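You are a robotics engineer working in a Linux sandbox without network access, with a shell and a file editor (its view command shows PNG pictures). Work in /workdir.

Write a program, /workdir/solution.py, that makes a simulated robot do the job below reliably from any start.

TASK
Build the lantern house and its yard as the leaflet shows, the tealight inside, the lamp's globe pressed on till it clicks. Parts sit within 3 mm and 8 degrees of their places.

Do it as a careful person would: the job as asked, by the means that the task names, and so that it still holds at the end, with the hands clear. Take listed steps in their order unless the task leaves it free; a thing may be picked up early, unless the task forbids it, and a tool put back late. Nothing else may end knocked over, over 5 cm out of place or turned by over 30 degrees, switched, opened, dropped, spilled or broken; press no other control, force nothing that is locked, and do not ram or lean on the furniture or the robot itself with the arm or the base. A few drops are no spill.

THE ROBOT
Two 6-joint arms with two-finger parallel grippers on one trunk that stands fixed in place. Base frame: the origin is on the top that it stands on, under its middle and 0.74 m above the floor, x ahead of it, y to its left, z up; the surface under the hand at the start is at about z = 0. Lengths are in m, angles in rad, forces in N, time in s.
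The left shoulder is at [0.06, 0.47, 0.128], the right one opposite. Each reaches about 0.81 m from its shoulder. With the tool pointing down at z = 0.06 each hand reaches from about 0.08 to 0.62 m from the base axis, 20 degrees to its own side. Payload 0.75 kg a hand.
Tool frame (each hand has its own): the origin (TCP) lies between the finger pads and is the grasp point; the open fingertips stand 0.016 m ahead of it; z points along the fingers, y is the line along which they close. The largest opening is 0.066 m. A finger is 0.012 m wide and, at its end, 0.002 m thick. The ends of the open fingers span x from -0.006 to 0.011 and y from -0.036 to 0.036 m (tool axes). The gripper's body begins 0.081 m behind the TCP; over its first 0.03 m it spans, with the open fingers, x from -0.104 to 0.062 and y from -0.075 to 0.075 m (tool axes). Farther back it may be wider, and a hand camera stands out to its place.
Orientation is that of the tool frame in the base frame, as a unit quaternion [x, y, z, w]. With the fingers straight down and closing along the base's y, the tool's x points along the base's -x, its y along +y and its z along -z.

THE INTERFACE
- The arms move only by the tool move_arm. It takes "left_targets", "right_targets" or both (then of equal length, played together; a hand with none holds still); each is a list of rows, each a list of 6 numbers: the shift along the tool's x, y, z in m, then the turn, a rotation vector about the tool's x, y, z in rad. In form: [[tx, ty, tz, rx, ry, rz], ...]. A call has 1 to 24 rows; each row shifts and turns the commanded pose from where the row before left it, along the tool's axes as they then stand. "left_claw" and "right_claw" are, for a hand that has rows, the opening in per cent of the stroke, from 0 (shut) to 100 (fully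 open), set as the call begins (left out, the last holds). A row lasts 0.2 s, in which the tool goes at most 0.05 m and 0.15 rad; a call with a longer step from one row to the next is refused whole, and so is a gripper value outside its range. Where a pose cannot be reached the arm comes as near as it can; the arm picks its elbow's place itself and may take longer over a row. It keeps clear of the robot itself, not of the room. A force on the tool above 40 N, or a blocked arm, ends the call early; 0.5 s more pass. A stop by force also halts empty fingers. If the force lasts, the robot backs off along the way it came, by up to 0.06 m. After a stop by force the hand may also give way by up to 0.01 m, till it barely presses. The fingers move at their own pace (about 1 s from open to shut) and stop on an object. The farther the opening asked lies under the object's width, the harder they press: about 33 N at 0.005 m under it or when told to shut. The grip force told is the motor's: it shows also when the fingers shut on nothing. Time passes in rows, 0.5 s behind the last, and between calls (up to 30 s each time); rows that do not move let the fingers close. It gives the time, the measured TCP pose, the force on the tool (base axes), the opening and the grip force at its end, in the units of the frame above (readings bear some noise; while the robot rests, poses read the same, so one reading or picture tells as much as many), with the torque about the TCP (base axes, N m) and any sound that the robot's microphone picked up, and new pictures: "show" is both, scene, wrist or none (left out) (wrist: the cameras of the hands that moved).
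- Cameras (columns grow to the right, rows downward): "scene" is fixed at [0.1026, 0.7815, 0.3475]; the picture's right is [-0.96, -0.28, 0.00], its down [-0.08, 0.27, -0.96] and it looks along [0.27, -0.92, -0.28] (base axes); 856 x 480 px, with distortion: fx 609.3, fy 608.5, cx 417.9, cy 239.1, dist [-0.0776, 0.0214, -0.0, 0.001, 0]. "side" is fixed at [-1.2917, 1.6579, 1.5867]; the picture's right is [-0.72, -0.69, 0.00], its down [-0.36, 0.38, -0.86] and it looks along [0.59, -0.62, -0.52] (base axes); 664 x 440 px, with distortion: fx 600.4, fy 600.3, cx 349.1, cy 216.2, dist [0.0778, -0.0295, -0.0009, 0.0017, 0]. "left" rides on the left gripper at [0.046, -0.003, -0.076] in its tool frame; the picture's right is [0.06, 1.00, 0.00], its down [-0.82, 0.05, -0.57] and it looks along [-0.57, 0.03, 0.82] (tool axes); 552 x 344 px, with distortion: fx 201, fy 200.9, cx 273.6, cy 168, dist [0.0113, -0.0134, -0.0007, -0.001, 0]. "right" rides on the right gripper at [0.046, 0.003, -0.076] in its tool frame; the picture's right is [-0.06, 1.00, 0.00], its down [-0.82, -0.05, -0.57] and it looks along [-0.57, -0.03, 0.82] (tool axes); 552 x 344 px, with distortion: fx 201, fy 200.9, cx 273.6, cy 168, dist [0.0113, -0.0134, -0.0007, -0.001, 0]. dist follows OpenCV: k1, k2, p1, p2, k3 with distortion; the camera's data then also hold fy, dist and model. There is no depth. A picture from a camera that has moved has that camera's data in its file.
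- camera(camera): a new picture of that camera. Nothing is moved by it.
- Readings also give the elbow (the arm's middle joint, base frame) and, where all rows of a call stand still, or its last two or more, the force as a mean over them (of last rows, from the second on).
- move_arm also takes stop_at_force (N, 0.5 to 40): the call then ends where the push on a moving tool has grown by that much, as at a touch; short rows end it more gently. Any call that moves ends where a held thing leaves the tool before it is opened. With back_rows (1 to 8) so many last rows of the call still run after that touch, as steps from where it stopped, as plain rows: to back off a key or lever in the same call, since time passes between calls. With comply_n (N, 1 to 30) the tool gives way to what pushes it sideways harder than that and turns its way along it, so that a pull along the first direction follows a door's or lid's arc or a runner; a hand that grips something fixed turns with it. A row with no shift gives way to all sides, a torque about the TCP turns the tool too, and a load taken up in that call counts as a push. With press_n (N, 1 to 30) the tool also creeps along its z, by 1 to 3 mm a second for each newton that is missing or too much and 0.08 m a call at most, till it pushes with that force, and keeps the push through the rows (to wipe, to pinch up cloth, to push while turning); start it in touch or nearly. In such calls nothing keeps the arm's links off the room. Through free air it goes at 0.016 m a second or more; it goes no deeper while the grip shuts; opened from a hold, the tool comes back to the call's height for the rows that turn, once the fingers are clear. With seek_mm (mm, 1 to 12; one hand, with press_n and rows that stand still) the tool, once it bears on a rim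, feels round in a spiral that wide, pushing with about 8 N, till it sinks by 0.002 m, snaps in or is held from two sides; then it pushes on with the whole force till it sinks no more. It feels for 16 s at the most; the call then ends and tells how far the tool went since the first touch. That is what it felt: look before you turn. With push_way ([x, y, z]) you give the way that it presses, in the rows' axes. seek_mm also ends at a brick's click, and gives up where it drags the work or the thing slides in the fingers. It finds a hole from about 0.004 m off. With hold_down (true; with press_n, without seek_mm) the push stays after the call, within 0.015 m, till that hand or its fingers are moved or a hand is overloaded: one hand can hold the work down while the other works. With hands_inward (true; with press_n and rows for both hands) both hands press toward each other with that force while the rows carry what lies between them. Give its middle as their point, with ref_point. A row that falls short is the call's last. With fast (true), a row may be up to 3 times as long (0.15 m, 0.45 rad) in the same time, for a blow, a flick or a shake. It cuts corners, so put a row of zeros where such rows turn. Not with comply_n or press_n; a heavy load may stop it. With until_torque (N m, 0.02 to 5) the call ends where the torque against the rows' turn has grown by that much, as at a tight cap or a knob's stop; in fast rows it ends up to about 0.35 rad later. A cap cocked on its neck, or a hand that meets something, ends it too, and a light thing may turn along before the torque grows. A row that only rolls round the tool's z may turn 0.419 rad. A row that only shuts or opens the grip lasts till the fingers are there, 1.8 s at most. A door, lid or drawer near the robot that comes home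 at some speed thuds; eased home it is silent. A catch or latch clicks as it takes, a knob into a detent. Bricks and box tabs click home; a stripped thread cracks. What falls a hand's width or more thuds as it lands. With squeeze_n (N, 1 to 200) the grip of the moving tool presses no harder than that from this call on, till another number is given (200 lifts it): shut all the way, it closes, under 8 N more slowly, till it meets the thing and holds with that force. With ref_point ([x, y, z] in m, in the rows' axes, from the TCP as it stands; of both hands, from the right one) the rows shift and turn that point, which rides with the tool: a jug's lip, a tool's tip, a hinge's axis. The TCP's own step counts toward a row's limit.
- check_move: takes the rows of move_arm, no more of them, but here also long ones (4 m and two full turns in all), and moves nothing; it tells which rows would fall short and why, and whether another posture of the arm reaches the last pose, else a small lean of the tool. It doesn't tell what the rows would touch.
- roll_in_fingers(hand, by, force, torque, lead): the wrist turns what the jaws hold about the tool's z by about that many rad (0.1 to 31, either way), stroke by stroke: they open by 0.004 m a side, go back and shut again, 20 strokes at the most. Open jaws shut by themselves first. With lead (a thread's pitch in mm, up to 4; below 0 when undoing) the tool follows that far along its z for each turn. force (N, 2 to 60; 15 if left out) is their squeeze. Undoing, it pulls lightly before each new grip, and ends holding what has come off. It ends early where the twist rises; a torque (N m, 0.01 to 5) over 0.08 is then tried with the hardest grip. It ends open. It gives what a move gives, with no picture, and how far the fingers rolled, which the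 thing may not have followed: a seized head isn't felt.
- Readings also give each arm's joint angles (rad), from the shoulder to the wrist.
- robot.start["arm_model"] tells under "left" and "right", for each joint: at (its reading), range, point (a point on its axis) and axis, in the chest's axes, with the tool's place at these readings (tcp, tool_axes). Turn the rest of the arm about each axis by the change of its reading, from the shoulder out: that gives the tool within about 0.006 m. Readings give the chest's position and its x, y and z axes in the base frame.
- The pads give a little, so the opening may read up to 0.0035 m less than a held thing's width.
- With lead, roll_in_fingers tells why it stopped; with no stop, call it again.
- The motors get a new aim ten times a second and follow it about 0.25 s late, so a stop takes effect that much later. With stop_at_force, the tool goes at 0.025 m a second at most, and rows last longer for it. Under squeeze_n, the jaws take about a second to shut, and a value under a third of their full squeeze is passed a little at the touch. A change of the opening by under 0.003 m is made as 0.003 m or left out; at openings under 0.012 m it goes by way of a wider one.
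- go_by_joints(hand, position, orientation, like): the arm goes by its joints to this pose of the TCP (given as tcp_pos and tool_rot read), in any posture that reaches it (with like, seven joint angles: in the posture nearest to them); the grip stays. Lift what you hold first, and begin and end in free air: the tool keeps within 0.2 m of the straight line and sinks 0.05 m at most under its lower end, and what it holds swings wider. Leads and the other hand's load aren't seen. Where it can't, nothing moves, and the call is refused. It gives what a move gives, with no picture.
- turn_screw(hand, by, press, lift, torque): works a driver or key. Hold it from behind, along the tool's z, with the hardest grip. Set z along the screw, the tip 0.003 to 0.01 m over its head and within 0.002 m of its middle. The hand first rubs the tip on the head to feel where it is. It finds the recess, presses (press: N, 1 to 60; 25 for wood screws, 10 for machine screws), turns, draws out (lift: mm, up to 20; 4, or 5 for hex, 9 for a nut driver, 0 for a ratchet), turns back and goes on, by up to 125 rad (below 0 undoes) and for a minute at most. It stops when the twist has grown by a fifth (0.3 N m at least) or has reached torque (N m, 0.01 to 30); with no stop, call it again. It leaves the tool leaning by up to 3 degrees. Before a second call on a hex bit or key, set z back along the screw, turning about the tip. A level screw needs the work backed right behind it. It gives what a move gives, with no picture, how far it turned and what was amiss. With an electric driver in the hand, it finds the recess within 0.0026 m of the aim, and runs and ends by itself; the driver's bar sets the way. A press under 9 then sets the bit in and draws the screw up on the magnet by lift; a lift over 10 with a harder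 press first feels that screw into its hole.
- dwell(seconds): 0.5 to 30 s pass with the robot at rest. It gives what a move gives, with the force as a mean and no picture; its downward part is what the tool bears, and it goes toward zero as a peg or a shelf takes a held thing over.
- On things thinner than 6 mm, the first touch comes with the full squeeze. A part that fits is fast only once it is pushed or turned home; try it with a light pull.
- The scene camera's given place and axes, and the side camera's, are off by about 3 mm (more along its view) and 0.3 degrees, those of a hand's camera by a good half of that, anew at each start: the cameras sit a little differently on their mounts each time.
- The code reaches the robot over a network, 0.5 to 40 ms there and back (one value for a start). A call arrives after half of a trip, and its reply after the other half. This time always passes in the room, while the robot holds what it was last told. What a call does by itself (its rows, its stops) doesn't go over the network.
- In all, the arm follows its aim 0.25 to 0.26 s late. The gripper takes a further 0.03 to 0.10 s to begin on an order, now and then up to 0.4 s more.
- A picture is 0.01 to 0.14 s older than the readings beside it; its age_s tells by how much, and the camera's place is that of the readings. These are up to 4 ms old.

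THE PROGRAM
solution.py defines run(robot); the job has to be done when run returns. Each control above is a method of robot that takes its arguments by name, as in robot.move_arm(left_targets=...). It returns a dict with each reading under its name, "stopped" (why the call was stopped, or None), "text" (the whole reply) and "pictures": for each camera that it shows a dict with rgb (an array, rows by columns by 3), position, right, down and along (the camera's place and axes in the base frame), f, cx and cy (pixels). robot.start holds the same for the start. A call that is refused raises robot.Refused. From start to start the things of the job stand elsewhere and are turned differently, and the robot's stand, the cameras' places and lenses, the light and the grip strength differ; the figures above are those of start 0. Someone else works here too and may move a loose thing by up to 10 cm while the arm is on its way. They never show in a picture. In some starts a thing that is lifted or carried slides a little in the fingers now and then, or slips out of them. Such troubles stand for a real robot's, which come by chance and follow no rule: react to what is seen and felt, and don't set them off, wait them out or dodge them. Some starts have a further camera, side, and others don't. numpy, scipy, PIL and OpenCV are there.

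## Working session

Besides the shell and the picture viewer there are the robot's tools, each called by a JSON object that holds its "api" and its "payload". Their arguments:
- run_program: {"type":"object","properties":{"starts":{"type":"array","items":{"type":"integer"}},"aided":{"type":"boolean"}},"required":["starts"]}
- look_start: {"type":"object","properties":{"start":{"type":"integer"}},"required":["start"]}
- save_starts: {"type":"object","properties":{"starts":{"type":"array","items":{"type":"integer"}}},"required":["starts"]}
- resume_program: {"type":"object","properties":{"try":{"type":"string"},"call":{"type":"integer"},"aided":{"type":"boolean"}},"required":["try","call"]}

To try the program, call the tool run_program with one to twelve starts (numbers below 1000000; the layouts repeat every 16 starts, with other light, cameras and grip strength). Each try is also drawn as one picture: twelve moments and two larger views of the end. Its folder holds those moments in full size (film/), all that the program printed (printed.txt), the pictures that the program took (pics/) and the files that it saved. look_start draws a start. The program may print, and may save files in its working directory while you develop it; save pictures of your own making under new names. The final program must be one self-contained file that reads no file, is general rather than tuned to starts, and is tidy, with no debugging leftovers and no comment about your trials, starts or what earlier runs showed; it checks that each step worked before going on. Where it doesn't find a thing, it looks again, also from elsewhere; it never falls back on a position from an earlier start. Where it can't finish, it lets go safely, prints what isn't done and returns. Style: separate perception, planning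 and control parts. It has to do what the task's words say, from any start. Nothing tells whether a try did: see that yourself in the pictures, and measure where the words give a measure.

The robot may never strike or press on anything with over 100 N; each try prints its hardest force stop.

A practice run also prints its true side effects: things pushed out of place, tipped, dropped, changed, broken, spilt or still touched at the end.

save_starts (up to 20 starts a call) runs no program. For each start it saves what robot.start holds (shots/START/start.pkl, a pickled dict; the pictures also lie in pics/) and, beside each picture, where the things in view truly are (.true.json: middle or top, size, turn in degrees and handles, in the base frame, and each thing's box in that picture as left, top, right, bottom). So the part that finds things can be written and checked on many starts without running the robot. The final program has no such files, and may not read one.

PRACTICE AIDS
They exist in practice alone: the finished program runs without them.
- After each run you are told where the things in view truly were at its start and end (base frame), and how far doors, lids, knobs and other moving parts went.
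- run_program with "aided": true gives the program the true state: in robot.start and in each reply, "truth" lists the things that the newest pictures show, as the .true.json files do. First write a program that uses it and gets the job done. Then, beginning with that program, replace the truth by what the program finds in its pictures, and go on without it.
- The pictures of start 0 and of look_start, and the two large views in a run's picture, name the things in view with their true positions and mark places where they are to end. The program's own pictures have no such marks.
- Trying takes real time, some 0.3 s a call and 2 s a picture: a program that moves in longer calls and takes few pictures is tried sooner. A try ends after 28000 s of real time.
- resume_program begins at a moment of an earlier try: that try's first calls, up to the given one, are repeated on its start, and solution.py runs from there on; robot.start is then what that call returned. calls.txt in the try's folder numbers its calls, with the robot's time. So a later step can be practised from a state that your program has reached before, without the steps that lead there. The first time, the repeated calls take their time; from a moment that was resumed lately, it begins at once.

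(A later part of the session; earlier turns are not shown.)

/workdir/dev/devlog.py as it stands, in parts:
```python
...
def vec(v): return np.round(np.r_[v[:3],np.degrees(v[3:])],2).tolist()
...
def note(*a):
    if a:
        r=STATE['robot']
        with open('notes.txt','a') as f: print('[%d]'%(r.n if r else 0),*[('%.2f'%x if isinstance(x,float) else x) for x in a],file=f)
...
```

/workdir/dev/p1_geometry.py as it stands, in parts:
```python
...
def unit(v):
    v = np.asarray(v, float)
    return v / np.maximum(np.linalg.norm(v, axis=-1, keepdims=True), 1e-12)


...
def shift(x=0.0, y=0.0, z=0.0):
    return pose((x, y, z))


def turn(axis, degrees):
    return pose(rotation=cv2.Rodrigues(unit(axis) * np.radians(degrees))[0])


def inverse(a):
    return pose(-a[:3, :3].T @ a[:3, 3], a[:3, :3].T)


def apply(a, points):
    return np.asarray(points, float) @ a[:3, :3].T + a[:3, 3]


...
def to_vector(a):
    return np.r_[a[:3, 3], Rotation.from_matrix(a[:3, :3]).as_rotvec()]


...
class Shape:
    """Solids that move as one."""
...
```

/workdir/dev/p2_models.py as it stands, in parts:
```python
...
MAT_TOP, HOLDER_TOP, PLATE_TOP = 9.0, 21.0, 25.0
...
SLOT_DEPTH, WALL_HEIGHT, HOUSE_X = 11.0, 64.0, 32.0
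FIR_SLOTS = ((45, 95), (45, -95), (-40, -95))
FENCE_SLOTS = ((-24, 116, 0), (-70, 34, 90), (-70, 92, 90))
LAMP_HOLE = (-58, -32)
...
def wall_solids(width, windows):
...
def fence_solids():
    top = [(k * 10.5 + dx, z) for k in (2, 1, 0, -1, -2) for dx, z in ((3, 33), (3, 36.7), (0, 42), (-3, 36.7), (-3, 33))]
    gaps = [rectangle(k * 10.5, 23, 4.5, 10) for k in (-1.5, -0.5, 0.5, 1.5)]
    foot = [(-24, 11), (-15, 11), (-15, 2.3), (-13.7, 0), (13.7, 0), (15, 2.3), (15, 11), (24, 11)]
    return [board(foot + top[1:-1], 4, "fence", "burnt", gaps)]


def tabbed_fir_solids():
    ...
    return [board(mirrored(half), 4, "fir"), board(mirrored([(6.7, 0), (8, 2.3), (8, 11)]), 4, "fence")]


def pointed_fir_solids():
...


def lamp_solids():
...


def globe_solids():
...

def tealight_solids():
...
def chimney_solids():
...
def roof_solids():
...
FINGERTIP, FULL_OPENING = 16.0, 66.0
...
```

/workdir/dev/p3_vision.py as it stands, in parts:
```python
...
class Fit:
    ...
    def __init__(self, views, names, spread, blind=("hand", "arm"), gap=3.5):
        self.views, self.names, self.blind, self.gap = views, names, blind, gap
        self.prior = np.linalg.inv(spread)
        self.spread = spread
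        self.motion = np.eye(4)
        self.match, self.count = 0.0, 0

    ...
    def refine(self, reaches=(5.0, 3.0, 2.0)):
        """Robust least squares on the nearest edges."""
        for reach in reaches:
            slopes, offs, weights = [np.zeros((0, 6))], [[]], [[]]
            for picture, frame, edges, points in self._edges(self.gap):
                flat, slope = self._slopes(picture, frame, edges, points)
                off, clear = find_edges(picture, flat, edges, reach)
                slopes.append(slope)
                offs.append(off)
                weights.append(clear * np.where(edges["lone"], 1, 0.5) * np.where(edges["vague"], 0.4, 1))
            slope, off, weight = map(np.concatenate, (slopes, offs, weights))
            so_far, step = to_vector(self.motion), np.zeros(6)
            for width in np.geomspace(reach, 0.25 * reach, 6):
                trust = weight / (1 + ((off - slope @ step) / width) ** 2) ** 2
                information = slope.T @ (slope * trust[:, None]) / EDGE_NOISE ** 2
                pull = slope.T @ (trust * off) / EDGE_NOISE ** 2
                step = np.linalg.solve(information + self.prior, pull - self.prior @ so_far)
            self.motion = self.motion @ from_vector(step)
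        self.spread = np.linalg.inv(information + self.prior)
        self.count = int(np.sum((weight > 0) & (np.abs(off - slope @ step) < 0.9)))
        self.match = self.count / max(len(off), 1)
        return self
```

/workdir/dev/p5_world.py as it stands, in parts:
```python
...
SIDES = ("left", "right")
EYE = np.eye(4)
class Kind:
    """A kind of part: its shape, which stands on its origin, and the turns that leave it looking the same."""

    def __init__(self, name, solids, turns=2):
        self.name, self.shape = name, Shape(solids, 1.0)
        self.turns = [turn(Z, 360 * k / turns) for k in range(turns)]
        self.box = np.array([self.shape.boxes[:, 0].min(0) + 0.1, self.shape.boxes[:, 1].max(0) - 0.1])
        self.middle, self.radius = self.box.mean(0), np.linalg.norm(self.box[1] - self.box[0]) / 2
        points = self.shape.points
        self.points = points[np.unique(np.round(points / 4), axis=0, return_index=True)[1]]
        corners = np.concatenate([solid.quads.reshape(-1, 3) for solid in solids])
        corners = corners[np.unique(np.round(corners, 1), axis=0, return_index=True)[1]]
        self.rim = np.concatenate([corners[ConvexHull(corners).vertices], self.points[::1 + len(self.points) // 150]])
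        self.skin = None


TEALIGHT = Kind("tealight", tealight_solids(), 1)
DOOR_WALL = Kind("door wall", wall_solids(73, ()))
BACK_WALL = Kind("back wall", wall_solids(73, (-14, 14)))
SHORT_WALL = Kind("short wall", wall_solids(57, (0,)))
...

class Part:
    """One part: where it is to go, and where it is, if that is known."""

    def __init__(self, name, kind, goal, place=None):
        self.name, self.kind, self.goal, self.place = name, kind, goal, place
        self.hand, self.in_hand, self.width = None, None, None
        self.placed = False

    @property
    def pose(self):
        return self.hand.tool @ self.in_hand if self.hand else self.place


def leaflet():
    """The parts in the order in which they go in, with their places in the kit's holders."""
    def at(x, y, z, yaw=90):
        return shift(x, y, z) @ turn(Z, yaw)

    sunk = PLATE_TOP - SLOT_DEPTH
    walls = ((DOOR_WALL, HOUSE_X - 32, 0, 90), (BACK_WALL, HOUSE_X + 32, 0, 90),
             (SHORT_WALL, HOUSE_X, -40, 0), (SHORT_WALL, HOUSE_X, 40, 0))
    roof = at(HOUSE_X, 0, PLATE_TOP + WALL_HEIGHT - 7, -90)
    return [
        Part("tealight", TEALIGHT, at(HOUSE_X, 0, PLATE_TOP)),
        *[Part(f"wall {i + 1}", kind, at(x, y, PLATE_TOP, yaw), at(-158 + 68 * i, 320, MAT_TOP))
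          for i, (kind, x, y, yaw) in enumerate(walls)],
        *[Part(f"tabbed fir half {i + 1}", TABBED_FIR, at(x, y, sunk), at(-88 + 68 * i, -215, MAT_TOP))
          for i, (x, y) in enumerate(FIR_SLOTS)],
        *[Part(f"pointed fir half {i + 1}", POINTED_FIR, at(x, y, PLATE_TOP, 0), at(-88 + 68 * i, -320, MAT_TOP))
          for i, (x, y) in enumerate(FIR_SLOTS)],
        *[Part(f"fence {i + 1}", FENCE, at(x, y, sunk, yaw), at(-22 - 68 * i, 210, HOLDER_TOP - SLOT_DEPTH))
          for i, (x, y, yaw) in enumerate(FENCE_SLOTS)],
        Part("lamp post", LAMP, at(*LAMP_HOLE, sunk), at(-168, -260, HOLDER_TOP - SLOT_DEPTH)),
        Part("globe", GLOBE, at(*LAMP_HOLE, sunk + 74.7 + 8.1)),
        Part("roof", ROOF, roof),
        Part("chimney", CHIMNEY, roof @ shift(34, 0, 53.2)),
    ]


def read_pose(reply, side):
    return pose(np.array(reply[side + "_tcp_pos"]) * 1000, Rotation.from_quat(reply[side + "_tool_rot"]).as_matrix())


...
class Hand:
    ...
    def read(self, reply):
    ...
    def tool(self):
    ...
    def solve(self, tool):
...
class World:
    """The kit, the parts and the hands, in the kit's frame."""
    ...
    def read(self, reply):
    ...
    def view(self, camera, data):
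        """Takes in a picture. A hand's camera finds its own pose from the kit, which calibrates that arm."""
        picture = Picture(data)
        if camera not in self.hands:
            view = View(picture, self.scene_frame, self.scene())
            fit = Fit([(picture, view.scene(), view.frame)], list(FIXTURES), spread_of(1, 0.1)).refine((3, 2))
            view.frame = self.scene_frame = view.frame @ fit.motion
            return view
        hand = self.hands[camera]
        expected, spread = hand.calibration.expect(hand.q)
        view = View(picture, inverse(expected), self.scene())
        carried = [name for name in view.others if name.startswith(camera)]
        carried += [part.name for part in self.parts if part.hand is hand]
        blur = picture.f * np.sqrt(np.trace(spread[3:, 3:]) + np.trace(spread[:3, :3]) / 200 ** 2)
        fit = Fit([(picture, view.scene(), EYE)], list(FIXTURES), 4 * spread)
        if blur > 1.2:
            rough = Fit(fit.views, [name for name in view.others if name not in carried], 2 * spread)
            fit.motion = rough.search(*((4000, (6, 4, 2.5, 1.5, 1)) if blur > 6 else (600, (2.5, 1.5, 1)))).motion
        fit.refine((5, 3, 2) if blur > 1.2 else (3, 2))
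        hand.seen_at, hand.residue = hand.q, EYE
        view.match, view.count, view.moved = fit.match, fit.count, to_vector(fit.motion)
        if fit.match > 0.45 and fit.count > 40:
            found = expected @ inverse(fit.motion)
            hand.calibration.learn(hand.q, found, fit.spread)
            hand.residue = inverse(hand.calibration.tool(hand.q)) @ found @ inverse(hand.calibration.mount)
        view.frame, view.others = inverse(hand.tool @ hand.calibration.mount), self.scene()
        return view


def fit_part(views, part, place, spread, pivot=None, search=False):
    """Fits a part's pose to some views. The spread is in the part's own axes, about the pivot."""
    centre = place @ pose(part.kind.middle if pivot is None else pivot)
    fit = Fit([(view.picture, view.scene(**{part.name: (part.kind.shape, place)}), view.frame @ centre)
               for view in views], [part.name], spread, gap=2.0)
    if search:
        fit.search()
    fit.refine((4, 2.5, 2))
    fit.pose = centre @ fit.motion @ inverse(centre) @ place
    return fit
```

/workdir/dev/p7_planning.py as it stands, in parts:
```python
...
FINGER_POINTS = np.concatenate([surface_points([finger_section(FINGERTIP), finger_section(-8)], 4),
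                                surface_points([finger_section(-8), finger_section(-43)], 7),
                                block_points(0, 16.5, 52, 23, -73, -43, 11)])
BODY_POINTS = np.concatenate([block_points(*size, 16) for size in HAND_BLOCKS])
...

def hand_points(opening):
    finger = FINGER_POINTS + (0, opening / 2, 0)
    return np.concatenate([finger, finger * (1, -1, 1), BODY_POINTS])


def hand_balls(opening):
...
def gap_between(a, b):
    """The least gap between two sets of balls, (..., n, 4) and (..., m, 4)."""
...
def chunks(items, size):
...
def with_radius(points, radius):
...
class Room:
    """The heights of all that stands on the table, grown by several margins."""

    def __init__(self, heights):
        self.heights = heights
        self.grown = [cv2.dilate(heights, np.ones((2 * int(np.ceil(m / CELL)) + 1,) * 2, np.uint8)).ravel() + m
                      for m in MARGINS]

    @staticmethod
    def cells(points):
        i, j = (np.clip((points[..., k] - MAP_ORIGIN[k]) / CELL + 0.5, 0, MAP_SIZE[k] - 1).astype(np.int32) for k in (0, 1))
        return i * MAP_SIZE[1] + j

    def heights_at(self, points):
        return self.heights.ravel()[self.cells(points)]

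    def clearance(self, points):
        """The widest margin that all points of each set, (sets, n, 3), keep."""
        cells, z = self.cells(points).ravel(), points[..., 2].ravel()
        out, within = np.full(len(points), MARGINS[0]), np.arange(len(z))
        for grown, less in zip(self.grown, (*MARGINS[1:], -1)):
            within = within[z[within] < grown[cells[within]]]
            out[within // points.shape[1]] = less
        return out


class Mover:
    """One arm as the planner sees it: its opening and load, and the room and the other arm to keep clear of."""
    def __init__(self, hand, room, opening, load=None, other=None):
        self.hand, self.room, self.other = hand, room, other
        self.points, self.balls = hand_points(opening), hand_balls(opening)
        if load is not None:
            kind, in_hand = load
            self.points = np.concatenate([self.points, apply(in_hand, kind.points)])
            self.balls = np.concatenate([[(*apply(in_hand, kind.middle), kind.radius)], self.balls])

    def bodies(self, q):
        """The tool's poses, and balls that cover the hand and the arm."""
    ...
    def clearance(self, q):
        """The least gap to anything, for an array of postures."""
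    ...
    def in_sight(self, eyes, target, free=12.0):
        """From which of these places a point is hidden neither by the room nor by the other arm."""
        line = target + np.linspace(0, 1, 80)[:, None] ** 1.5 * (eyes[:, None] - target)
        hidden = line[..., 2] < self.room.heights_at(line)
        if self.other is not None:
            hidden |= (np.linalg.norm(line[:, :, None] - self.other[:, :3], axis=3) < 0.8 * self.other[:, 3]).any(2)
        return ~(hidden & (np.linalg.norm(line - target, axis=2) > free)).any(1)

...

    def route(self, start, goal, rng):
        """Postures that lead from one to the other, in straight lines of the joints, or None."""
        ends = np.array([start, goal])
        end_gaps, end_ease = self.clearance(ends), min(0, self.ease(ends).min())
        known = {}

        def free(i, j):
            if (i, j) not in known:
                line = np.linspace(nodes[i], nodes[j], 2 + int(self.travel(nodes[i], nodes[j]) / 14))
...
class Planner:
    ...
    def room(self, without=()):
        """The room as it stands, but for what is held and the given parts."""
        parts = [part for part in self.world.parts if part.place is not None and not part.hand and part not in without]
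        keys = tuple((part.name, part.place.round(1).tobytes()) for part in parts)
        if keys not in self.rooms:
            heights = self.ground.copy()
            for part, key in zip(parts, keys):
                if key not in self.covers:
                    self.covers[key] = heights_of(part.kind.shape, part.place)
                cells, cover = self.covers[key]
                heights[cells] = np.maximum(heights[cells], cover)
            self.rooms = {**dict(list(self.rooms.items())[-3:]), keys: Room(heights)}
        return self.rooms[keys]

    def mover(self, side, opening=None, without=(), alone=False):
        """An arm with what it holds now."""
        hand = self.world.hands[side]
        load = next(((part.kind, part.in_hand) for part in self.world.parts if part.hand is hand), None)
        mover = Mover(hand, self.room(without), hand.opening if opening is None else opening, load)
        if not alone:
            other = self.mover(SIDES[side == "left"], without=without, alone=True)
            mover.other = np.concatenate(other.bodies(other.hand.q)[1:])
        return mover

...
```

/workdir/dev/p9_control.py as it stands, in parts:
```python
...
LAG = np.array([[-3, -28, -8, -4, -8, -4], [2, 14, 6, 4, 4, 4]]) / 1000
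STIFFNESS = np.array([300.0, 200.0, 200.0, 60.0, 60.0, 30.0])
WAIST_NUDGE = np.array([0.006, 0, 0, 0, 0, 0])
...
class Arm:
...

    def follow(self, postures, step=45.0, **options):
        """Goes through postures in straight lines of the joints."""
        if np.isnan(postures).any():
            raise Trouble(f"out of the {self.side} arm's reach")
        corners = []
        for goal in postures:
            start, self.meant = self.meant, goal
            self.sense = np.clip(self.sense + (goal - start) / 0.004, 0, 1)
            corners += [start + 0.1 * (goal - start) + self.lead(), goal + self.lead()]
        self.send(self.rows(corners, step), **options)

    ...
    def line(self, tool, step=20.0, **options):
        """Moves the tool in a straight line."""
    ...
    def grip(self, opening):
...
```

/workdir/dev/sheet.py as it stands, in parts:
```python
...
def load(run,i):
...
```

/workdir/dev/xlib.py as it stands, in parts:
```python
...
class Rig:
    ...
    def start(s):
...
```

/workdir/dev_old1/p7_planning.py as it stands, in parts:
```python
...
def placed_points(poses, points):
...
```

```bash
cd /workdir/dev; python - <<'E'
s=open('p9_control.py').read()
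s=s.replace("[300.0, 200.0, 200.0, 60.0, 60.0, 30.0]","[200.0, 205.0, 340.0, 45.0, 110.0, 20.0]").replace("step=45.0","step=38.0")
open('p9_control.py','w').write(s)

s=open('p5_world.py').read()
i=s.index('class Part:'); j=s.index('def read_pose')
s=s[:i]+'''class Part:
    """One part: where the leaflet wants it, on which other part it sits, and where it is, if that is known."""

    def __init__(self, name, kind, wanted, place=None, seat=None, after=()):
        self.name, self.kind, self.wanted, self.place, self.seat = name, kind, wanted, place, seat
        self.after = [*after, seat] if seat else after
        self.hand, self.in_hand, self.width = None, None, None
        self.last_seen = None
        self.measured, self.placed = place is not None, False

    @property
    def pose(self):
        return self.hand.tool @ self.in_hand if self.hand else self.place

    @property
    def middle(self):
        return self.last_seen if self.pose is None else apply(self.pose, self.kind.middle)

    @property
    def goal(self):
        """Its place on the part that bears it, as that one really stands."""
        if not (self.seat and self.seat.placed):
            return self.wanted
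        return self.seat.kind.nearest(self.seat.place, self.seat.wanted) @ inverse(self.seat.wanted) @ self.wanted

    def error(self):
        """How many millimetres it is beside and above its place in the leaflet, and how many degrees off."""
        off = to_vector(inverse(self.wanted) @ self.kind.nearest(self.pose, self.wanted))
        return np.array([np.hypot(*off[:2]), abs(off[2]), np.degrees(np.linalg.norm(off[3:]))])

    def lose(self):
        self.last_seen = self.middle
        self.hand, self.place, self.measured, self.placed = None, None, False, False


def leaflet():
    """The parts in the order in which they go in, with their places in the kit's holders."""
    def at(x, y, z, yaw=90):
        return shift(x, y, z) @ turn(Z, yaw)

    sunk = PLATE_TOP - SLOT_DEPTH
    tealight = Part("tealight", TEALIGHT, at(HOUSE_X, 0, PLATE_TOP))
    walls = [Part(f"wall {i + 1}", kind, at(HOUSE_X + x, y, PLATE_TOP, yaw), at(-158 + 68 * i, 320, MAT_TOP), after=[tealight])
             for i, (kind, x, y, yaw) in enumerate(((DOOR_WALL, -32, 0, 90), (BACK_WALL, 32, 0, 90),
                                                    (SHORT_WALL, 0, -40, 0), (SHORT_WALL, 0, 40, 0)))]
    tabbed = [Part(f"tabbed fir half {i + 1}", TABBED_FIR, at(x, y, sunk), at(-88 + 68 * i, -215, MAT_TOP))
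              for i, (x, y) in enumerate(FIR_SLOTS)]
    pointed = [Part(f"pointed fir half {i + 1}", POINTED_FIR, at(x, y, PLATE_TOP, 0), at(-88 + 68 * i, -320, MAT_TOP), tabbed[i])
               for i, (x, y) in enumerate(FIR_SLOTS)]
    fences = [Part(f"fence {i + 1}", FENCE, at(x, y, sunk, yaw), at(-22 - 68 * i, 210, HOLDER_TOP - SLOT_DEPTH))
              for i, (x, y, yaw) in enumerate(FENCE_SLOTS)]
    lamp = Part("lamp post", LAMP, at(*LAMP_HOLE, sunk), at(-168, -260, HOLDER_TOP - SLOT_DEPTH))
    globe = Part("globe", GLOBE, lamp.wanted @ shift(z=74.7 + 8.1), seat=lamp)
    roof = Part("roof", ROOF, at(HOUSE_X, 0, PLATE_TOP + WALL_HEIGHT - 7, -90), after=walls)
    chimney = Part("chimney", CHIMNEY, roof.wanted @ shift(34, 0, 53.2), seat=roof)
    return [tealight, *walls, *tabbed, *pointed, *fences, lamp, globe, roof, chimney]


def opposite(side):
    return SIDES[side == "left"]


'''+s[j:]
s=s.replace('''    """A kind of part: its shape, which stands on its origin, and the turns that leave it looking the same."""

    def __init__(self, name, solids, turns=2):
        self.name, self.shape = name, Shape(solids, 1.0)
        self.turns = [turn(Z, 360 * k / turns) for k in range(turns)]
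''','''    """A kind of part: its shape, which stands on its origin, and the turns that leave it looking the same."""

    def __init__(self, solids, turns=2):
        self.shape, self.flat, self.round = Shape(solids, 1.0), turns == 2, turns > 2
        self.turns = np.array([turn(Z, 360 * k / turns) for k in range(turns)])
''')
i=s.index('\n\nTEALIGHT = '); j=s.index('class Part:')
s=s[:i]+'''
    def nearest(self, place, like):
        """Of the poses that look the same as this one, that which is nearest to another."""
        r = (inverse(place) @ like)[:3, :3]
        angle = np.degrees(np.arctan2(r[1, 0] - r[0, 1], r[0, 0] + r[1, 1]))
        step = 360 / len(self.turns)
        return place @ turn(Z, angle if self.round else step * np.round(angle / step))


ROUND = 24
TEALIGHT = Kind(tealight_solids(), ROUND)
DOOR_WALL = Kind(wall_solids(73, ()))
BACK_WALL = Kind(wall_solids(73, (-14, 14)))
SHORT_WALL = Kind(wall_solids(57, (0,)))
TABBED_FIR = Kind(tabbed_fir_solids())
POINTED_FIR = Kind(pointed_fir_solids())
FENCE = Kind(fence_solids())
LAMP = Kind(lamp_solids(), ROUND)
GLOBE = Kind(globe_solids(), ROUND)
ROOF = Kind(roof_solids(), 1)
CHIMNEY = Kind(chimney_solids(), ROUND)


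'''+s[j:]
s=s.replace('''    fit.pose = centre''','''    fit.pose = centre''')
s=s.replace('''        view.match, view.count, view.moved = fit.match, fit.count, to_vector(fit.motion)
''','''        view.match, view.count, view.moved = fit.match, fit.count, to_vector(fit.motion)  #dbg
''')
s=s.replace('''    fit.pose = centre @ fit.motion @ inverse(centre) @ place
''','''    fit.pose = centre @ fit.motion @ inverse(centre) @ place
    note('fit', part.name, 'm', fit.match, 'n', fit.count, vec(to_vector(fit.motion)), 'sd', vec(np.sqrt(np.diag(fit.spread))))  #dbg
''')
open('p5_world.py','w').write(s)

s=open('p3_vision.py').read()
s=s.replace('''        self.match = self.count / max(len(off), 1)
''','''        self.expected, self.match = len(off), self.count / max(len(off), 1)
''').replace("self.match, self.count = 0.0, 0","self.match, self.count, self.expected = 0.0, 0, 0")
open('p3_vision.py','w').write(s)

s=open('p7_planning.py').read()
s=s.replace('''    """The heights of all that stands on the table, grown by several margins."""

    def __init__(self, heights):
        self.heights = heights
''','''    """The heights of all that stands on the table, grown by several margins and at least up to a floor."""

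    def __init__(self, heights, floor):
        self.heights, heights = heights, np.maximum(heights, floor)
''')
s=s.replace("keys: Room(heights)}","keys: Room(heights, floor)}")
s=s.replace('''        keys = tuple((part.name, part.place.round(1).tobytes()) for part in parts)
''','''        floor = 80 if any(part.kind is ROOF and part.pose is None for part in self.world.parts) else 0
        keys = (*((part.name, part.place.round(1).tobytes()) for part in parts), floor)
''')
s=s.replace('SIDES[side == "left"]','opposite(side)')
s=s.replace('''            hidden |= (np.linalg.norm(line[:, :, None] - self.other[:, :3], axis=3) < 0.8 * self.other[:, 3]).any(2)
''','''            balls = self.other[np.linalg.norm(self.other[:, :3] - target, axis=1) > self.other[:, 3]]
            hidden |= (np.linalg.norm(line[:, :, None] - balls[:, :3], axis=3) < 0.8 * balls[:, 3]).any(2)
''')
s=s.replace('''    def route(self''','''    def backed_off(self, tool, way, least=15):
        """The tool's pose as far back along a way as it takes to be clear, and can be reached."""
        tools = np.array([pose(-back * way) @ tool for back in range(least, least + 100, 5)])
        q = self.hand.solve(tools)
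        reached = np.logical_and.accumulate((self.ease(q) > -0.06) | (np.arange(len(q)) == 0))
        return tools[np.minimum(self.clearance(np.nan_to_num(q[reached])), 12).argmax()]

    def route(self''')
open('p7_planning.py','w').write(s)
E
cat > p8_grips.py <<'E'
from p7_planning import *
#--
# =====================================================================================
# Planning: grips, and the way of a part from hand to hand to its place
# =====================================================================================

PINCH = np.array([3.5, 0.0, 11.5])
HANDOVER_COST = 5.0


class Grips:
    """The ways to hold a kind of part: the tool's poses in its frame, the widths there, and what each costs.

    A spot is a point between the fingertips, the line along which they close, the width and a cost.
    `rise` is how far the part goes down into its place, `shorts` how far above that it may be let go,
    `lean` by how many degrees it is tipped to get one edge in first, and `spare` the room left beside
    each open finger.
    """

    def __init__(self, kind, spots, rise, shorts=(0,), lean=0, spare=4.5, step=7.5):
        self.kind, self.rise, self.shorts, self.lean, self.spare = kind, rise, shorts, lean, spare
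        rolls = np.array([turn(Y, a) @ turn(Z, flip) @ pose(-PINCH) for a in np.arange(0, 360, step) for flip in (0, 180)])
        tools, widths, costs = [], [], []
        for point, closing, width, cost in spots:
            ahead = -Z if abs(closing[2]) < 0.9 else Y
            around = pose(point, np.c_[np.cross(closing, ahead), closing, ahead]) @ rolls
            x, y, z = placed_points(np.linalg.inv(around), kind.points).transpose(2, 0, 1)
            share = (FINGERTIP - z) / 62.4
            beside = (share > 0) & (x > -1.5 - 22.3 * share) & (x < 8.6 + 12.9 * share)
            fits = ~(beside & (np.abs(y) > width / 2 + 6.17 * share + 0.4)).any(1) & (z.min(1) > -62)
            for variant in kind.turns:
                tools.append(variant @ around[fits])
                widths.append(np.full(fits.sum(), width))
                costs.append(cost + np.maximum(0, -10 - z.min(1))[fits] / 80)
        self.tools, self.widths, self.costs = map(np.concatenate, (tools, widths, costs))

    def opening(self, width):
        return np.minimum(width + 2 * self.spare, FULL_OPENING)

    def entry(self, goal, tool, short):
        """The part's poses on its way down to where it is let go, from just above the mouth."""
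        path, height = [raised(goal, self.rise + 2.5)], self.rise - 4.0
        if self.lean:
            side = unit(np.cross(tool[:3, 1], Z)) if self.kind.round else goal[:3, 0]
            side = side * (1 if side @ tool[:3, 2] > 0 else -1)
            edge = goal[:3, 3] + side * self.kind.box[1, 0]
            tipped = pose(edge) @ turn(np.cross(Z, side), self.lean) @ pose(-edge) @ goal
            path = [pose(out * side + (self.rise + up) * Z) @ tipped for out, up in ((-1.2, 2.5), (-1.2, -3.3), (1, -3.3))]
            path.append(pose(0.6 * side + (self.rise - 5.5) * Z) @ goal)
            height = self.rise - 11.0
        last = short or -1.0
        return path + [raised(goal, z) for z in np.linspace(height, last, 1 + int(np.ceil((height - last) / 6.5))) if height > last]


def face_spots(thickness, *places):
    return [((x, 0, z), Y, thickness, cost) for x, z, cost in places]


def edge_spots(z, width, cost=4):
    """Across a flat part that lies on its face."""
    return [((0, 3, z), X, width, cost)]


def wall_grips(kind):
    half = kind.box[1, 0]
    spots = face_spots(5, (0, 52, 0), (0, 56, 0.3), (8, 52, 0.3), (14, 54, 0.8), (half - 11, 32, 2), (half - 11, 12, 2), (0, 12, 2))
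    spots += edge_spots(32, 2 * half) if 2 * half < FULL_OPENING else [((0, 3, 32), Z, WALL_HEIGHT, 6)]
    return Grips(kind, spots, WALL_HEIGHT, (0, 8, 16, 28), lean=7)


GRIPS = {grips.kind: grips for grips in (
    wall_grips(DOOR_WALL), wall_grips(BACK_WALL), wall_grips(SHORT_WALL),
    Grips(TABBED_FIR, face_spots(4, (0, 39, 0), (0, 28, 0), (8, 49, 0.8), (7, 68, 1.5), (0, 8, 3)) + edge_spots(17, 52), SLOT_DEPTH),
    Grips(POINTED_FIR, face_spots(4, (9, 56, 0.3), (10, 36, 0.3), (0, 62, 0.2), (13, 12, 1.5)) + edge_spots(6, 52), 74, (0, 8, 16, 23)),
    Grips(FENCE, face_spots(4, (0, 30.5, 0), (10.5, 30.5, 1), (0, 7, 3), (17, 15, 3)) + edge_spots(25, 48), SLOT_DEPTH),
    Grips(LAMP, [((0, 0, z), Y, 8.2, cost) for z, cost in ((38, 0), (60, 0.5))] + [((0, 0, 15), Y, 15, 1)], SLOT_DEPTH, spare=6, step=15),
    Grips(TEALIGHT, [((0, 0, 12.5), Y, 37, 0)], 4.8, lean=9),
    Grips(GLOBE, [((0, 0, 0), Y, 20, 0)], 8.3, (3,), spare=5, step=15),
    Grips(CHIMNEY, [((0, 0, 13), Y, 16, 0)], 12.8, spare=5, step=15),
    Grips(ROOF, [((x, 0, 47), Y, 13, abs(x) / 8) for x in (0, -10, 10)], 7),
)}


def raised(poses, height):
    return shift(z=height) @ poses


def descent(tool):
    """The way down that keeps a thing between the open fingers."""
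    return unit(tool[2, 1] * tool[:3, 1] - Z)


def distinct(tools, costs, count):
    """The cheapest of these tool poses that are not much alike."""
    chosen, costs = [], costs.copy()
    while len(chosen) < count and np.isfinite(costs.min()):
        chosen.append(costs.argmin())
        apart = np.linalg.norm((tools - tools[chosen[-1]])[:, :3] * (1, 1, 1, 0.04), axis=(1, 2))
        costs[apart < 0.6] = np.inf
    return chosen


class Transfers:
    """Rates grips by how well the arms can take a part up with them, pass it on and set it in."""

    def __init__(self, world, planner):
        self.world, self.planner, self.settings = world, planner, {}

    def rate(self, side, part, tools, openings, rise):
        """What it costs to have the tool at these poses, and above them by the rise."""
        costs = np.full(len(tools), np.inf)
        hand, room = self.world.hands[side], self.planner.room([part])
        for opening in np.unique(openings):
            mover = Mover(hand, room, opening)
            index = np.flatnonzero((openings == opening) & (tools[:, 2, 2] < 0.3))
            _, first, same = np.unique(tools[index].round(2).reshape(-1, 16) + 0.0, axis=0, return_index=True, return_inverse=True)
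            low = tools[index[first]]
            q, above = hand.solve(low), hand.solve(raised(low, rise))
            ease = np.where(np.abs(q - above).max(1) < 0.9, np.minimum(mover.ease(q), mover.ease(above)), -1)
            cost = np.full(len(low), np.inf)
            for chunk in chunks(np.flatnonzero(ease > 0), 300):
                gap = mover.clearance(q[chunk])
                cost[chunk] = np.where(gap > 0, 0.25 / (ease[chunk] + 0.08) + 3 / np.maximum(gap, 1), np.inf)
            costs[index] = (cost + 0.7 * (1 + low[:, 2, 2]))[same.ravel()]
        return costs

    def taking(self, side, part):
        """The cost of taking the part up with each grip."""
        grips = GRIPS[part.kind]
        tools = part.place @ grips.tools
        slant = np.abs(tools[:, 2, 1])
        costs, level = np.full(len(tools), np.inf), slant < 0.35
        costs[level] = self.rate(side, part, raised(tools[level], 1.0), grips.opening(grips.widths[level]), 35)
        return costs + grips.costs + 3 * slant

    def setting(self, side, part, tools, widths):
        """The cost of setting the part in with each grip: for each height of letting go and each of its like poses."""
        grips = GRIPS[part.kind]
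        tools = (part.goal @ part.kind.turns[:, None] @ tools).reshape(-1, 4, 4)
        openings = np.tile(grips.opening(widths), len(part.kind.turns))
        costs = [self.rate(side, part, raised(tools, short), openings, grips.rise + 14 - short) + short / 16 for short in grips.shorts]
        return np.reshape(costs, (len(costs), len(part.kind.turns), -1))

    def worth(self, side, part):
        """The least cost of setting the part in with each of its grips."""
        grips = GRIPS[part.kind]
        if (side, part) not in self.settings:
            self.settings[side, part] = self.setting(side, part, grips.tools, grips.widths).min((0, 1))
        return self.settings[side, part]

    def first_grip(self, part):
        """The hand and the grip with which to take a part up, or None."""
        grips, self.settings = GRIPS[part.kind], {}
        taking = {side: self.taking(side, part) for side in SIDES}
        direct = {side: taking[side] + self.worth(side, part) for side in SIDES}
        options = [(costs.min(), side, costs.argmin()) for side, costs in direct.items()]
        for hops in (1, 2):
            for side in SIDES:
                for i in distinct(grips.tools, taking[side], 8):
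                    if taking[side][i] + hops * HANDOVER_COST + 3 < min(options)[0]:
                        way = self.next_grip(side, part, grips.tools[i], grips.widths[i], hops)
                        options += [(taking[side][i] + way[0], side, i)] if way else []
        cost, side, index = min(options)
        note('plan', part.name, side, cost, 'direct', direct[side][index], apply(grips.tools[index], PINCH), grips.tools[index][:3, 2])  #dbg
        return (side, index) if np.isfinite(cost) else None

    def next_grip(self, giver, part, tool, width, hops):
        """The cost, the other hand's grip and the two arms' postures for passing a part on, or None."""
        grips, taker = GRIPS[part.kind], opposite(giver)
        worth = self.worth(taker, part)
        if hops == 2:
            ends = self.worth(giver, part) + grips.costs
            worth = np.full(len(ends), np.inf)
            for k in distinct(grips.tools, ends, 4):
                worth = np.minimum(worth, ends[k] + HANDOVER_COST + self.crowding(grips, grips.tools[k], grips.widths[k], ends * 0 == ends * 0))
        costs = worth + grips.costs + HANDOVER_COST + self.crowding(grips, tool, width, np.isfinite(worth))
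        options = []
        for j in distinct(grips.tools, costs, 8):
            if not options or costs[j] + 1 < min(options)[0]:
                ease, postures = self.meetings(giver, inverse(tool) @ grips.tools[j])
                options += [(costs[j] + ease[0], j, postures)] if len(ease) else []
        return min(options, default=None)

    @staticmethod
    def crowding(grips, tool, width, among):
        """The cost of having the other hand at each grip beside this one; endless where they would touch."""
        others = inverse(tool) @ grips.tools
        costs = np.full(len(others), np.inf)
        own_balls, own_fingers = hand_balls(width), cKDTree(finger_points(width))
        for other_width in np.unique(grips.widths):
            index = np.flatnonzero(among & (others[:, 2, 2] < 0.4) & (grips.widths == other_width))
            balls = hand_balls(grips.opening(other_width))
            balls = with_radius(placed_points(others[index], balls[:, :3]), balls[:, 3])
            big = own_balls[:, 3] > 20
            index = index[np.minimum(gap_between(balls[:, big], own_balls), gap_between(balls, own_balls[big])) > 12]
            if len(index):
                fingers = np.concatenate([finger_points(other_width), finger_points(grips.opening(other_width)) - 8 * Z])
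                gap = own_fingers.query(placed_points(others[index], fingers[fingers[:, 2] > -16]), distance_upper_bound=20)[0].min(1)
                costs[index] = np.where(gap > 5, 10 / np.clip(gap, 5, 20) + 0.5 * others[index, 2, 2], np.inf)
        return costs

    def meetings(self, giver, relative, count=10000):
        """The costs and pairs of postures, best first, at which the taker's tool has this pose in the giver's."""
        rng = self.planner.rng
        movers = [self.planner.mover(side, alone=True) for side in (giver, opposite(giver))]
        tools = np.tile(EYE, (count, 1, 1))
        tools[:, :3, :3] = Rotation.from_quat(rng.normal(size=(count, 4))).as_matrix()
        tools[:, :3, 3] = rng.uniform((-220, -130, 100), (-110, 130, 240), (count, 3))
        qs = np.array([movers[0].hand.solve(tools), movers[1].hand.solve(tools @ relative)])
        ease = np.minimum(*(mover.ease(q) for mover, q in zip(movers, qs)))
        ease = np.minimum(ease, movers[0].ease(movers[0].hand.solve(tools @ shift(z=-50))))
        ease = np.minimum(ease, movers[1].ease(movers[1].hand.solve(tools @ relative @ shift(z=-70))))
        qs, cost = qs[:, ease > 0.05], (0.3 / (np.abs(ease) + 0.08) + tools[:, 2, 3] / 200)[ease > 0.05]
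        best = np.argsort(cost)[:120]
        if not len(best):
            return [], []
        qs, cost = qs[:, best], cost[best]
        (_, hand, links), (_, other_hand, other_links) = (mover.bodies(q) for mover, q in zip(movers, qs))
        gap = np.minimum(gap_between(links, np.concatenate([other_hand, other_links], 1)), gap_between(hand, other_links))
        clear = (gap > 25) & (np.minimum(*(mover.clearance(q) for mover, q in zip(movers, qs))) >= 26)
        return cost[clear], qs[:, clear].transpose(1, 0, 2)
E
python - <<'E'
s=open('/workdir/dev/p8_grips.py').read()
s=s.replace(", ends * 0 == ends * 0))","))").replace("def crowding(grips, tool, width, among):","def crowding(grips, tool, width, among=True):")
open('/workdir/dev/p8_grips.py','w').write(s)
s=open('/workdir/dev/p7_planning.py').read()
s=s.replace('''def hand_points(opening):
    finger = FINGER_POINTS + (0, opening / 2, 0)
    return np.concatenate([finger, finger * (1, -1, 1), BODY_POINTS])
''','''def finger_points(opening):
    finger = FINGER_POINTS + (0, opening / 2, 0)
    return np.concatenate([finger, finger * (1, -1, 1)])
''').replace("self.points, self.balls = hand_points(opening), hand_balls(opening)","self.points, self.balls = np.concatenate([finger_points(opening), BODY_POINTS]), hand_balls(opening)")
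open('/workdir/dev/p7_planning.py','w').write(s)
E
cat > t1.py <<'E'
from p9_control import *
from devlog import *
import sys,p8_grips
p8_grips.note=print
for k in map(int,sys.argv[1:]):
    st=pickle.load(open(f'../shots/{k}/start.pkl','rb')); w=World(st)
    for s in SIDES: w.view(s,st['pictures'][s])
    p=Planner(w); T=Transfers(w,p); print('start',k)
    w.part('roof').place=shift(-200,40,9)@turn(Z,30); w.part('tealight').place=shift(-200,-160,9); w.part('chimney').place=shift(-238,113,9)@turn(Z,205)@turn(Y,90)@shift(z=-13)
    w.part('globe').place=pose((-249,-314,10),Rotation.align_vectors([(-.45,-.3,-.84)],[Z])[0].as_matrix())
    for part in w.parts:
        t=time.time(); r=T.first_grip(part); print('     %.1fs'%(time.time()-t)) if time.time()-t>2 else 0
        part.place=part.wanted; part.placed=True
E
python t1.py 0 3 14
```

```text
start 0
plan tealight right 4.925672675406723 direct 4.925672675406723 [ 0.   0.  12.5] [-0.13  0.   -0.99]
plan wall 1 left 2.012798856462011 direct 2.012798856462011 [ 0.  0. 52.] [ 0.5   0.   -0.87]
plan wall 2 left 3.0703026999492025 direct 3.0703026999492025 [ 0.  0. 56.] [ 0.71  0.   -0.71]
plan wall 3 left 7.290254667168869 direct 7.290254667168869 [-14.   0.  54.] [ 0.87 -0.   -0.5 ]
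plan wall 4 left 2.5270792080539293 direct 2.5270792080539293 [-8.  0. 52.] [-0.61  0.   -0.79]
plan tabbed fir half 1 right 3.7754398604633987 direct 3.7754398604633987 [-7.  0. 68.] [ 0.71 -0.   -0.71]
plan tabbed fir half 2 right 1.329047433051069 direct 1.329047433051069 [ 0. -0. 39.] [-0.13  0.   -0.99]
plan tabbed fir half 3 right 1.2507194802288966 direct 1.2507194802288966 [ 0.  0. 39.] [ 0.26  0.   -0.97]
plan pointed fir half 1 right 5.410513596162738 direct 5.410513596162738 [ 0.  0. 62.] [-0.92  0.   -0.38]
plan pointed fir half 2 right 3.1201108967556834 direct 3.1201108967556834 [ 0.  0. 62.] [-0.26  0.   -0.97]
plan pointed fir half 3 right 2.8476192648412195 direct 2.8476192648412195 [ 0.  0. 62.] [ 0.  0. -1.]
plan fence 1 left 1.1885236332392082 direct 1.1885236332392082 [ 0.   0.  30.5] [-0.13  0.   -0.99]
plan fence 2 left 1.2673073508216623 direct 1.2673073508216623 [ 0.   0.  30.5] [ 0.13  0.   -0.99]
plan fence 3 left 1.3006312796802437 direct 1.3006312796802437 [ 0.   0.  30.5] [ 0.13  0.   -0.99]
plan lamp post right 1.474925875152655 direct 1.474925875152655 [ 0. -0. 38.] [-0.18  0.18 -0.97]
plan globe right 11.568751415923396 direct inf [0. 0. 0.] [-0. -0.  1.]
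plan roof left 1.9014487508577615 direct 1.9014487508577615 [ 0.  0. 47.] [ 0.61  0.   -0.79]
plan chimney right 4.837057456606145 direct 4.837057456606145 [ 0.  0. 13.] [ 0.87  0.   -0.5 ]
start 3
plan tealight right 4.748598780254389 direct 4.748598780254389 [ 0.  -0.  12.5] [-0.13 -0.03 -0.99]
plan wall 1 left 1.4820240023680147 direct 1.4820240023680147 [ 0.  0. 52.] [ 0.38  0.   -0.92]
plan wall 2 left 1.5872199378780005 direct 1.5872199378780005 [ 0.  0. 52.] [ 0.38  0.   -0.92]
plan wall 3 left 2.537359399348989 direct 2.537359399348989 [ 8.  0. 52.] [ 0.61  0.   -0.79]
plan wall 4 left 1.2673266337723212 direct 1.2673266337723212 [ 0.  0. 52.] [ 0.26  0.   -0.97]
plan tabbed fir half 1 left 2.158052625858608 direct 2.158052625858608 [ 0.  0. 39.] [-0.79  0.   -0.61]
plan tabbed fir half 2 right 1.2853153983816044 direct 1.2853153983816044 [ 0. -0. 39.] [-0.13  0.   -0.99]
plan tabbed fir half 3 right 1.2167003163259205 direct 1.2167003163259205 [ 0.  0. 39.] [ 0.13  0.   -0.99]
plan pointed fir half 1 right 10.574697423123 direct inf [ 0.  0. 62.] [-0.38  0.   -0.92]
     7.2s
plan pointed fir half 2 right 3.1081802344407388 direct 3.1081802344407388 [ 0.  0. 62.] [-0.38  0.   -0.92]
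plan pointed fir half 3 right 2.84057158183541 direct 2.84057158183541 [ 0.  0. 62.] [ 0.  0. -1.]
plan fence 1 left 1.095557525348118 direct 1.095557525348118 [ 0.   0.  30.5] [ 0.13  0.   -0.99]
plan fence 2 left 1.2496721920131755 direct 1.2496721920131755 [ 0.   0.  30.5] [ 0.  0. -1.]
plan fence 3 left 1.2506372609359173 direct 1.2506372609359173 [ 0.   0.  30.5] [ 0.13  0.   -0.99]
plan lamp post right 1.4806420139634806 direct 1.4806420139634806 [-0.  0. 38.] [-0.22  0.13 -0.97]
plan globe right 10.48453798107942 direct inf [0. 0. 0.] [-0. -0.  1.]
     4.7s
plan roof left 1.1416113931668033 direct 1.1416113931668033 [ 0.  0. 47.] [ 0.38  0.   -0.92]
plan chimney left 4.754554142793724 direct 4.754554142793724 [ 0.  0. 13.] [ 0.87  0.   -0.5 ]
start 14
plan tealight right 2.4161490285233422 direct 2.4161490285233422 [ 0.   0.  12.5] [ 0.  0. -1.]
plan wall 1 left 2.931072916275067 direct 2.931072916275067 [ 0.  0. 56.] [ 0.71  0.   -0.71]
plan wall 2 left 5.140556185259122 direct 5.140556185259122 [-8.  0. 52.] [ 0.79 -0.   -0.61]
plan wall 3 left 11.651912215517827 direct inf [-8.  0. 52.] [ 0.61 -0.   -0.79]
     3.7s
plan wall 4 left 5.15884227043782 direct 5.15884227043782 [ 8.  0. 52.] [ 0.79  0.   -0.61]
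plan tabbed fir half 1 right 2.6255190934066737 direct 2.6255190934066737 [ 0. -0. 39.] [-0.38  0.   -0.92]
plan tabbed fir half 2 right 1.2603170139114135 direct 1.2603170139114135 [ 0.  0. 39.] [-0.26  0.   -0.97]
plan tabbed fir half 3 right 1.1986617188251203 direct 1.1986617188251203 [ 0.  0. 39.] [ 0.13  0.   -0.99]
plan pointed fir half 1 right 3.8322999784594614 direct 3.8322999784594614 [ 0.  0. 62.] [-0.71  0.   -0.71]
plan pointed fir half 2 right 2.991882592075833 direct 2.991882592075833 [ 0.  0. 62.] [ 0.  0. -1.]
plan pointed fir half 3 right 2.7812943988122028 direct 2.7812943988122028 [ 0.  0. 62.] [ 0.  0. -1.]
plan fence 1 left 1.3210834082515253 direct 1.3210834082515253 [ 0.   0.  30.5] [-0.26  0.   -0.97]
plan fence 2 left 1.4871695583808073 direct 1.4871695583808073 [ 0.  -0.  30.5] [ 0.26 -0.   -0.97]
plan fence 3 left 1.4547432971345589 direct 1.4547432971345589 [ 0.   0.  30.5] [ 0.  0. -1.]
plan lamp post right 1.4749779666999596 direct 1.4749779666999596 [ 0. -0. 38.] [-0.43  0.25 -0.87]
plan globe left inf direct inf [0. 0. 0.] [ 0.  0. -1.]
     3.5s
plan roof right 1.1675006657333684 direct 1.1675006657333684 [ 0.  0. 47.] [-0.26  0.   -0.97]
plan chimney right 4.719842662386097 direct 4.719842662386097 [ 0.  0. 13.] [ 0.87  0.   -0.5 ]
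```

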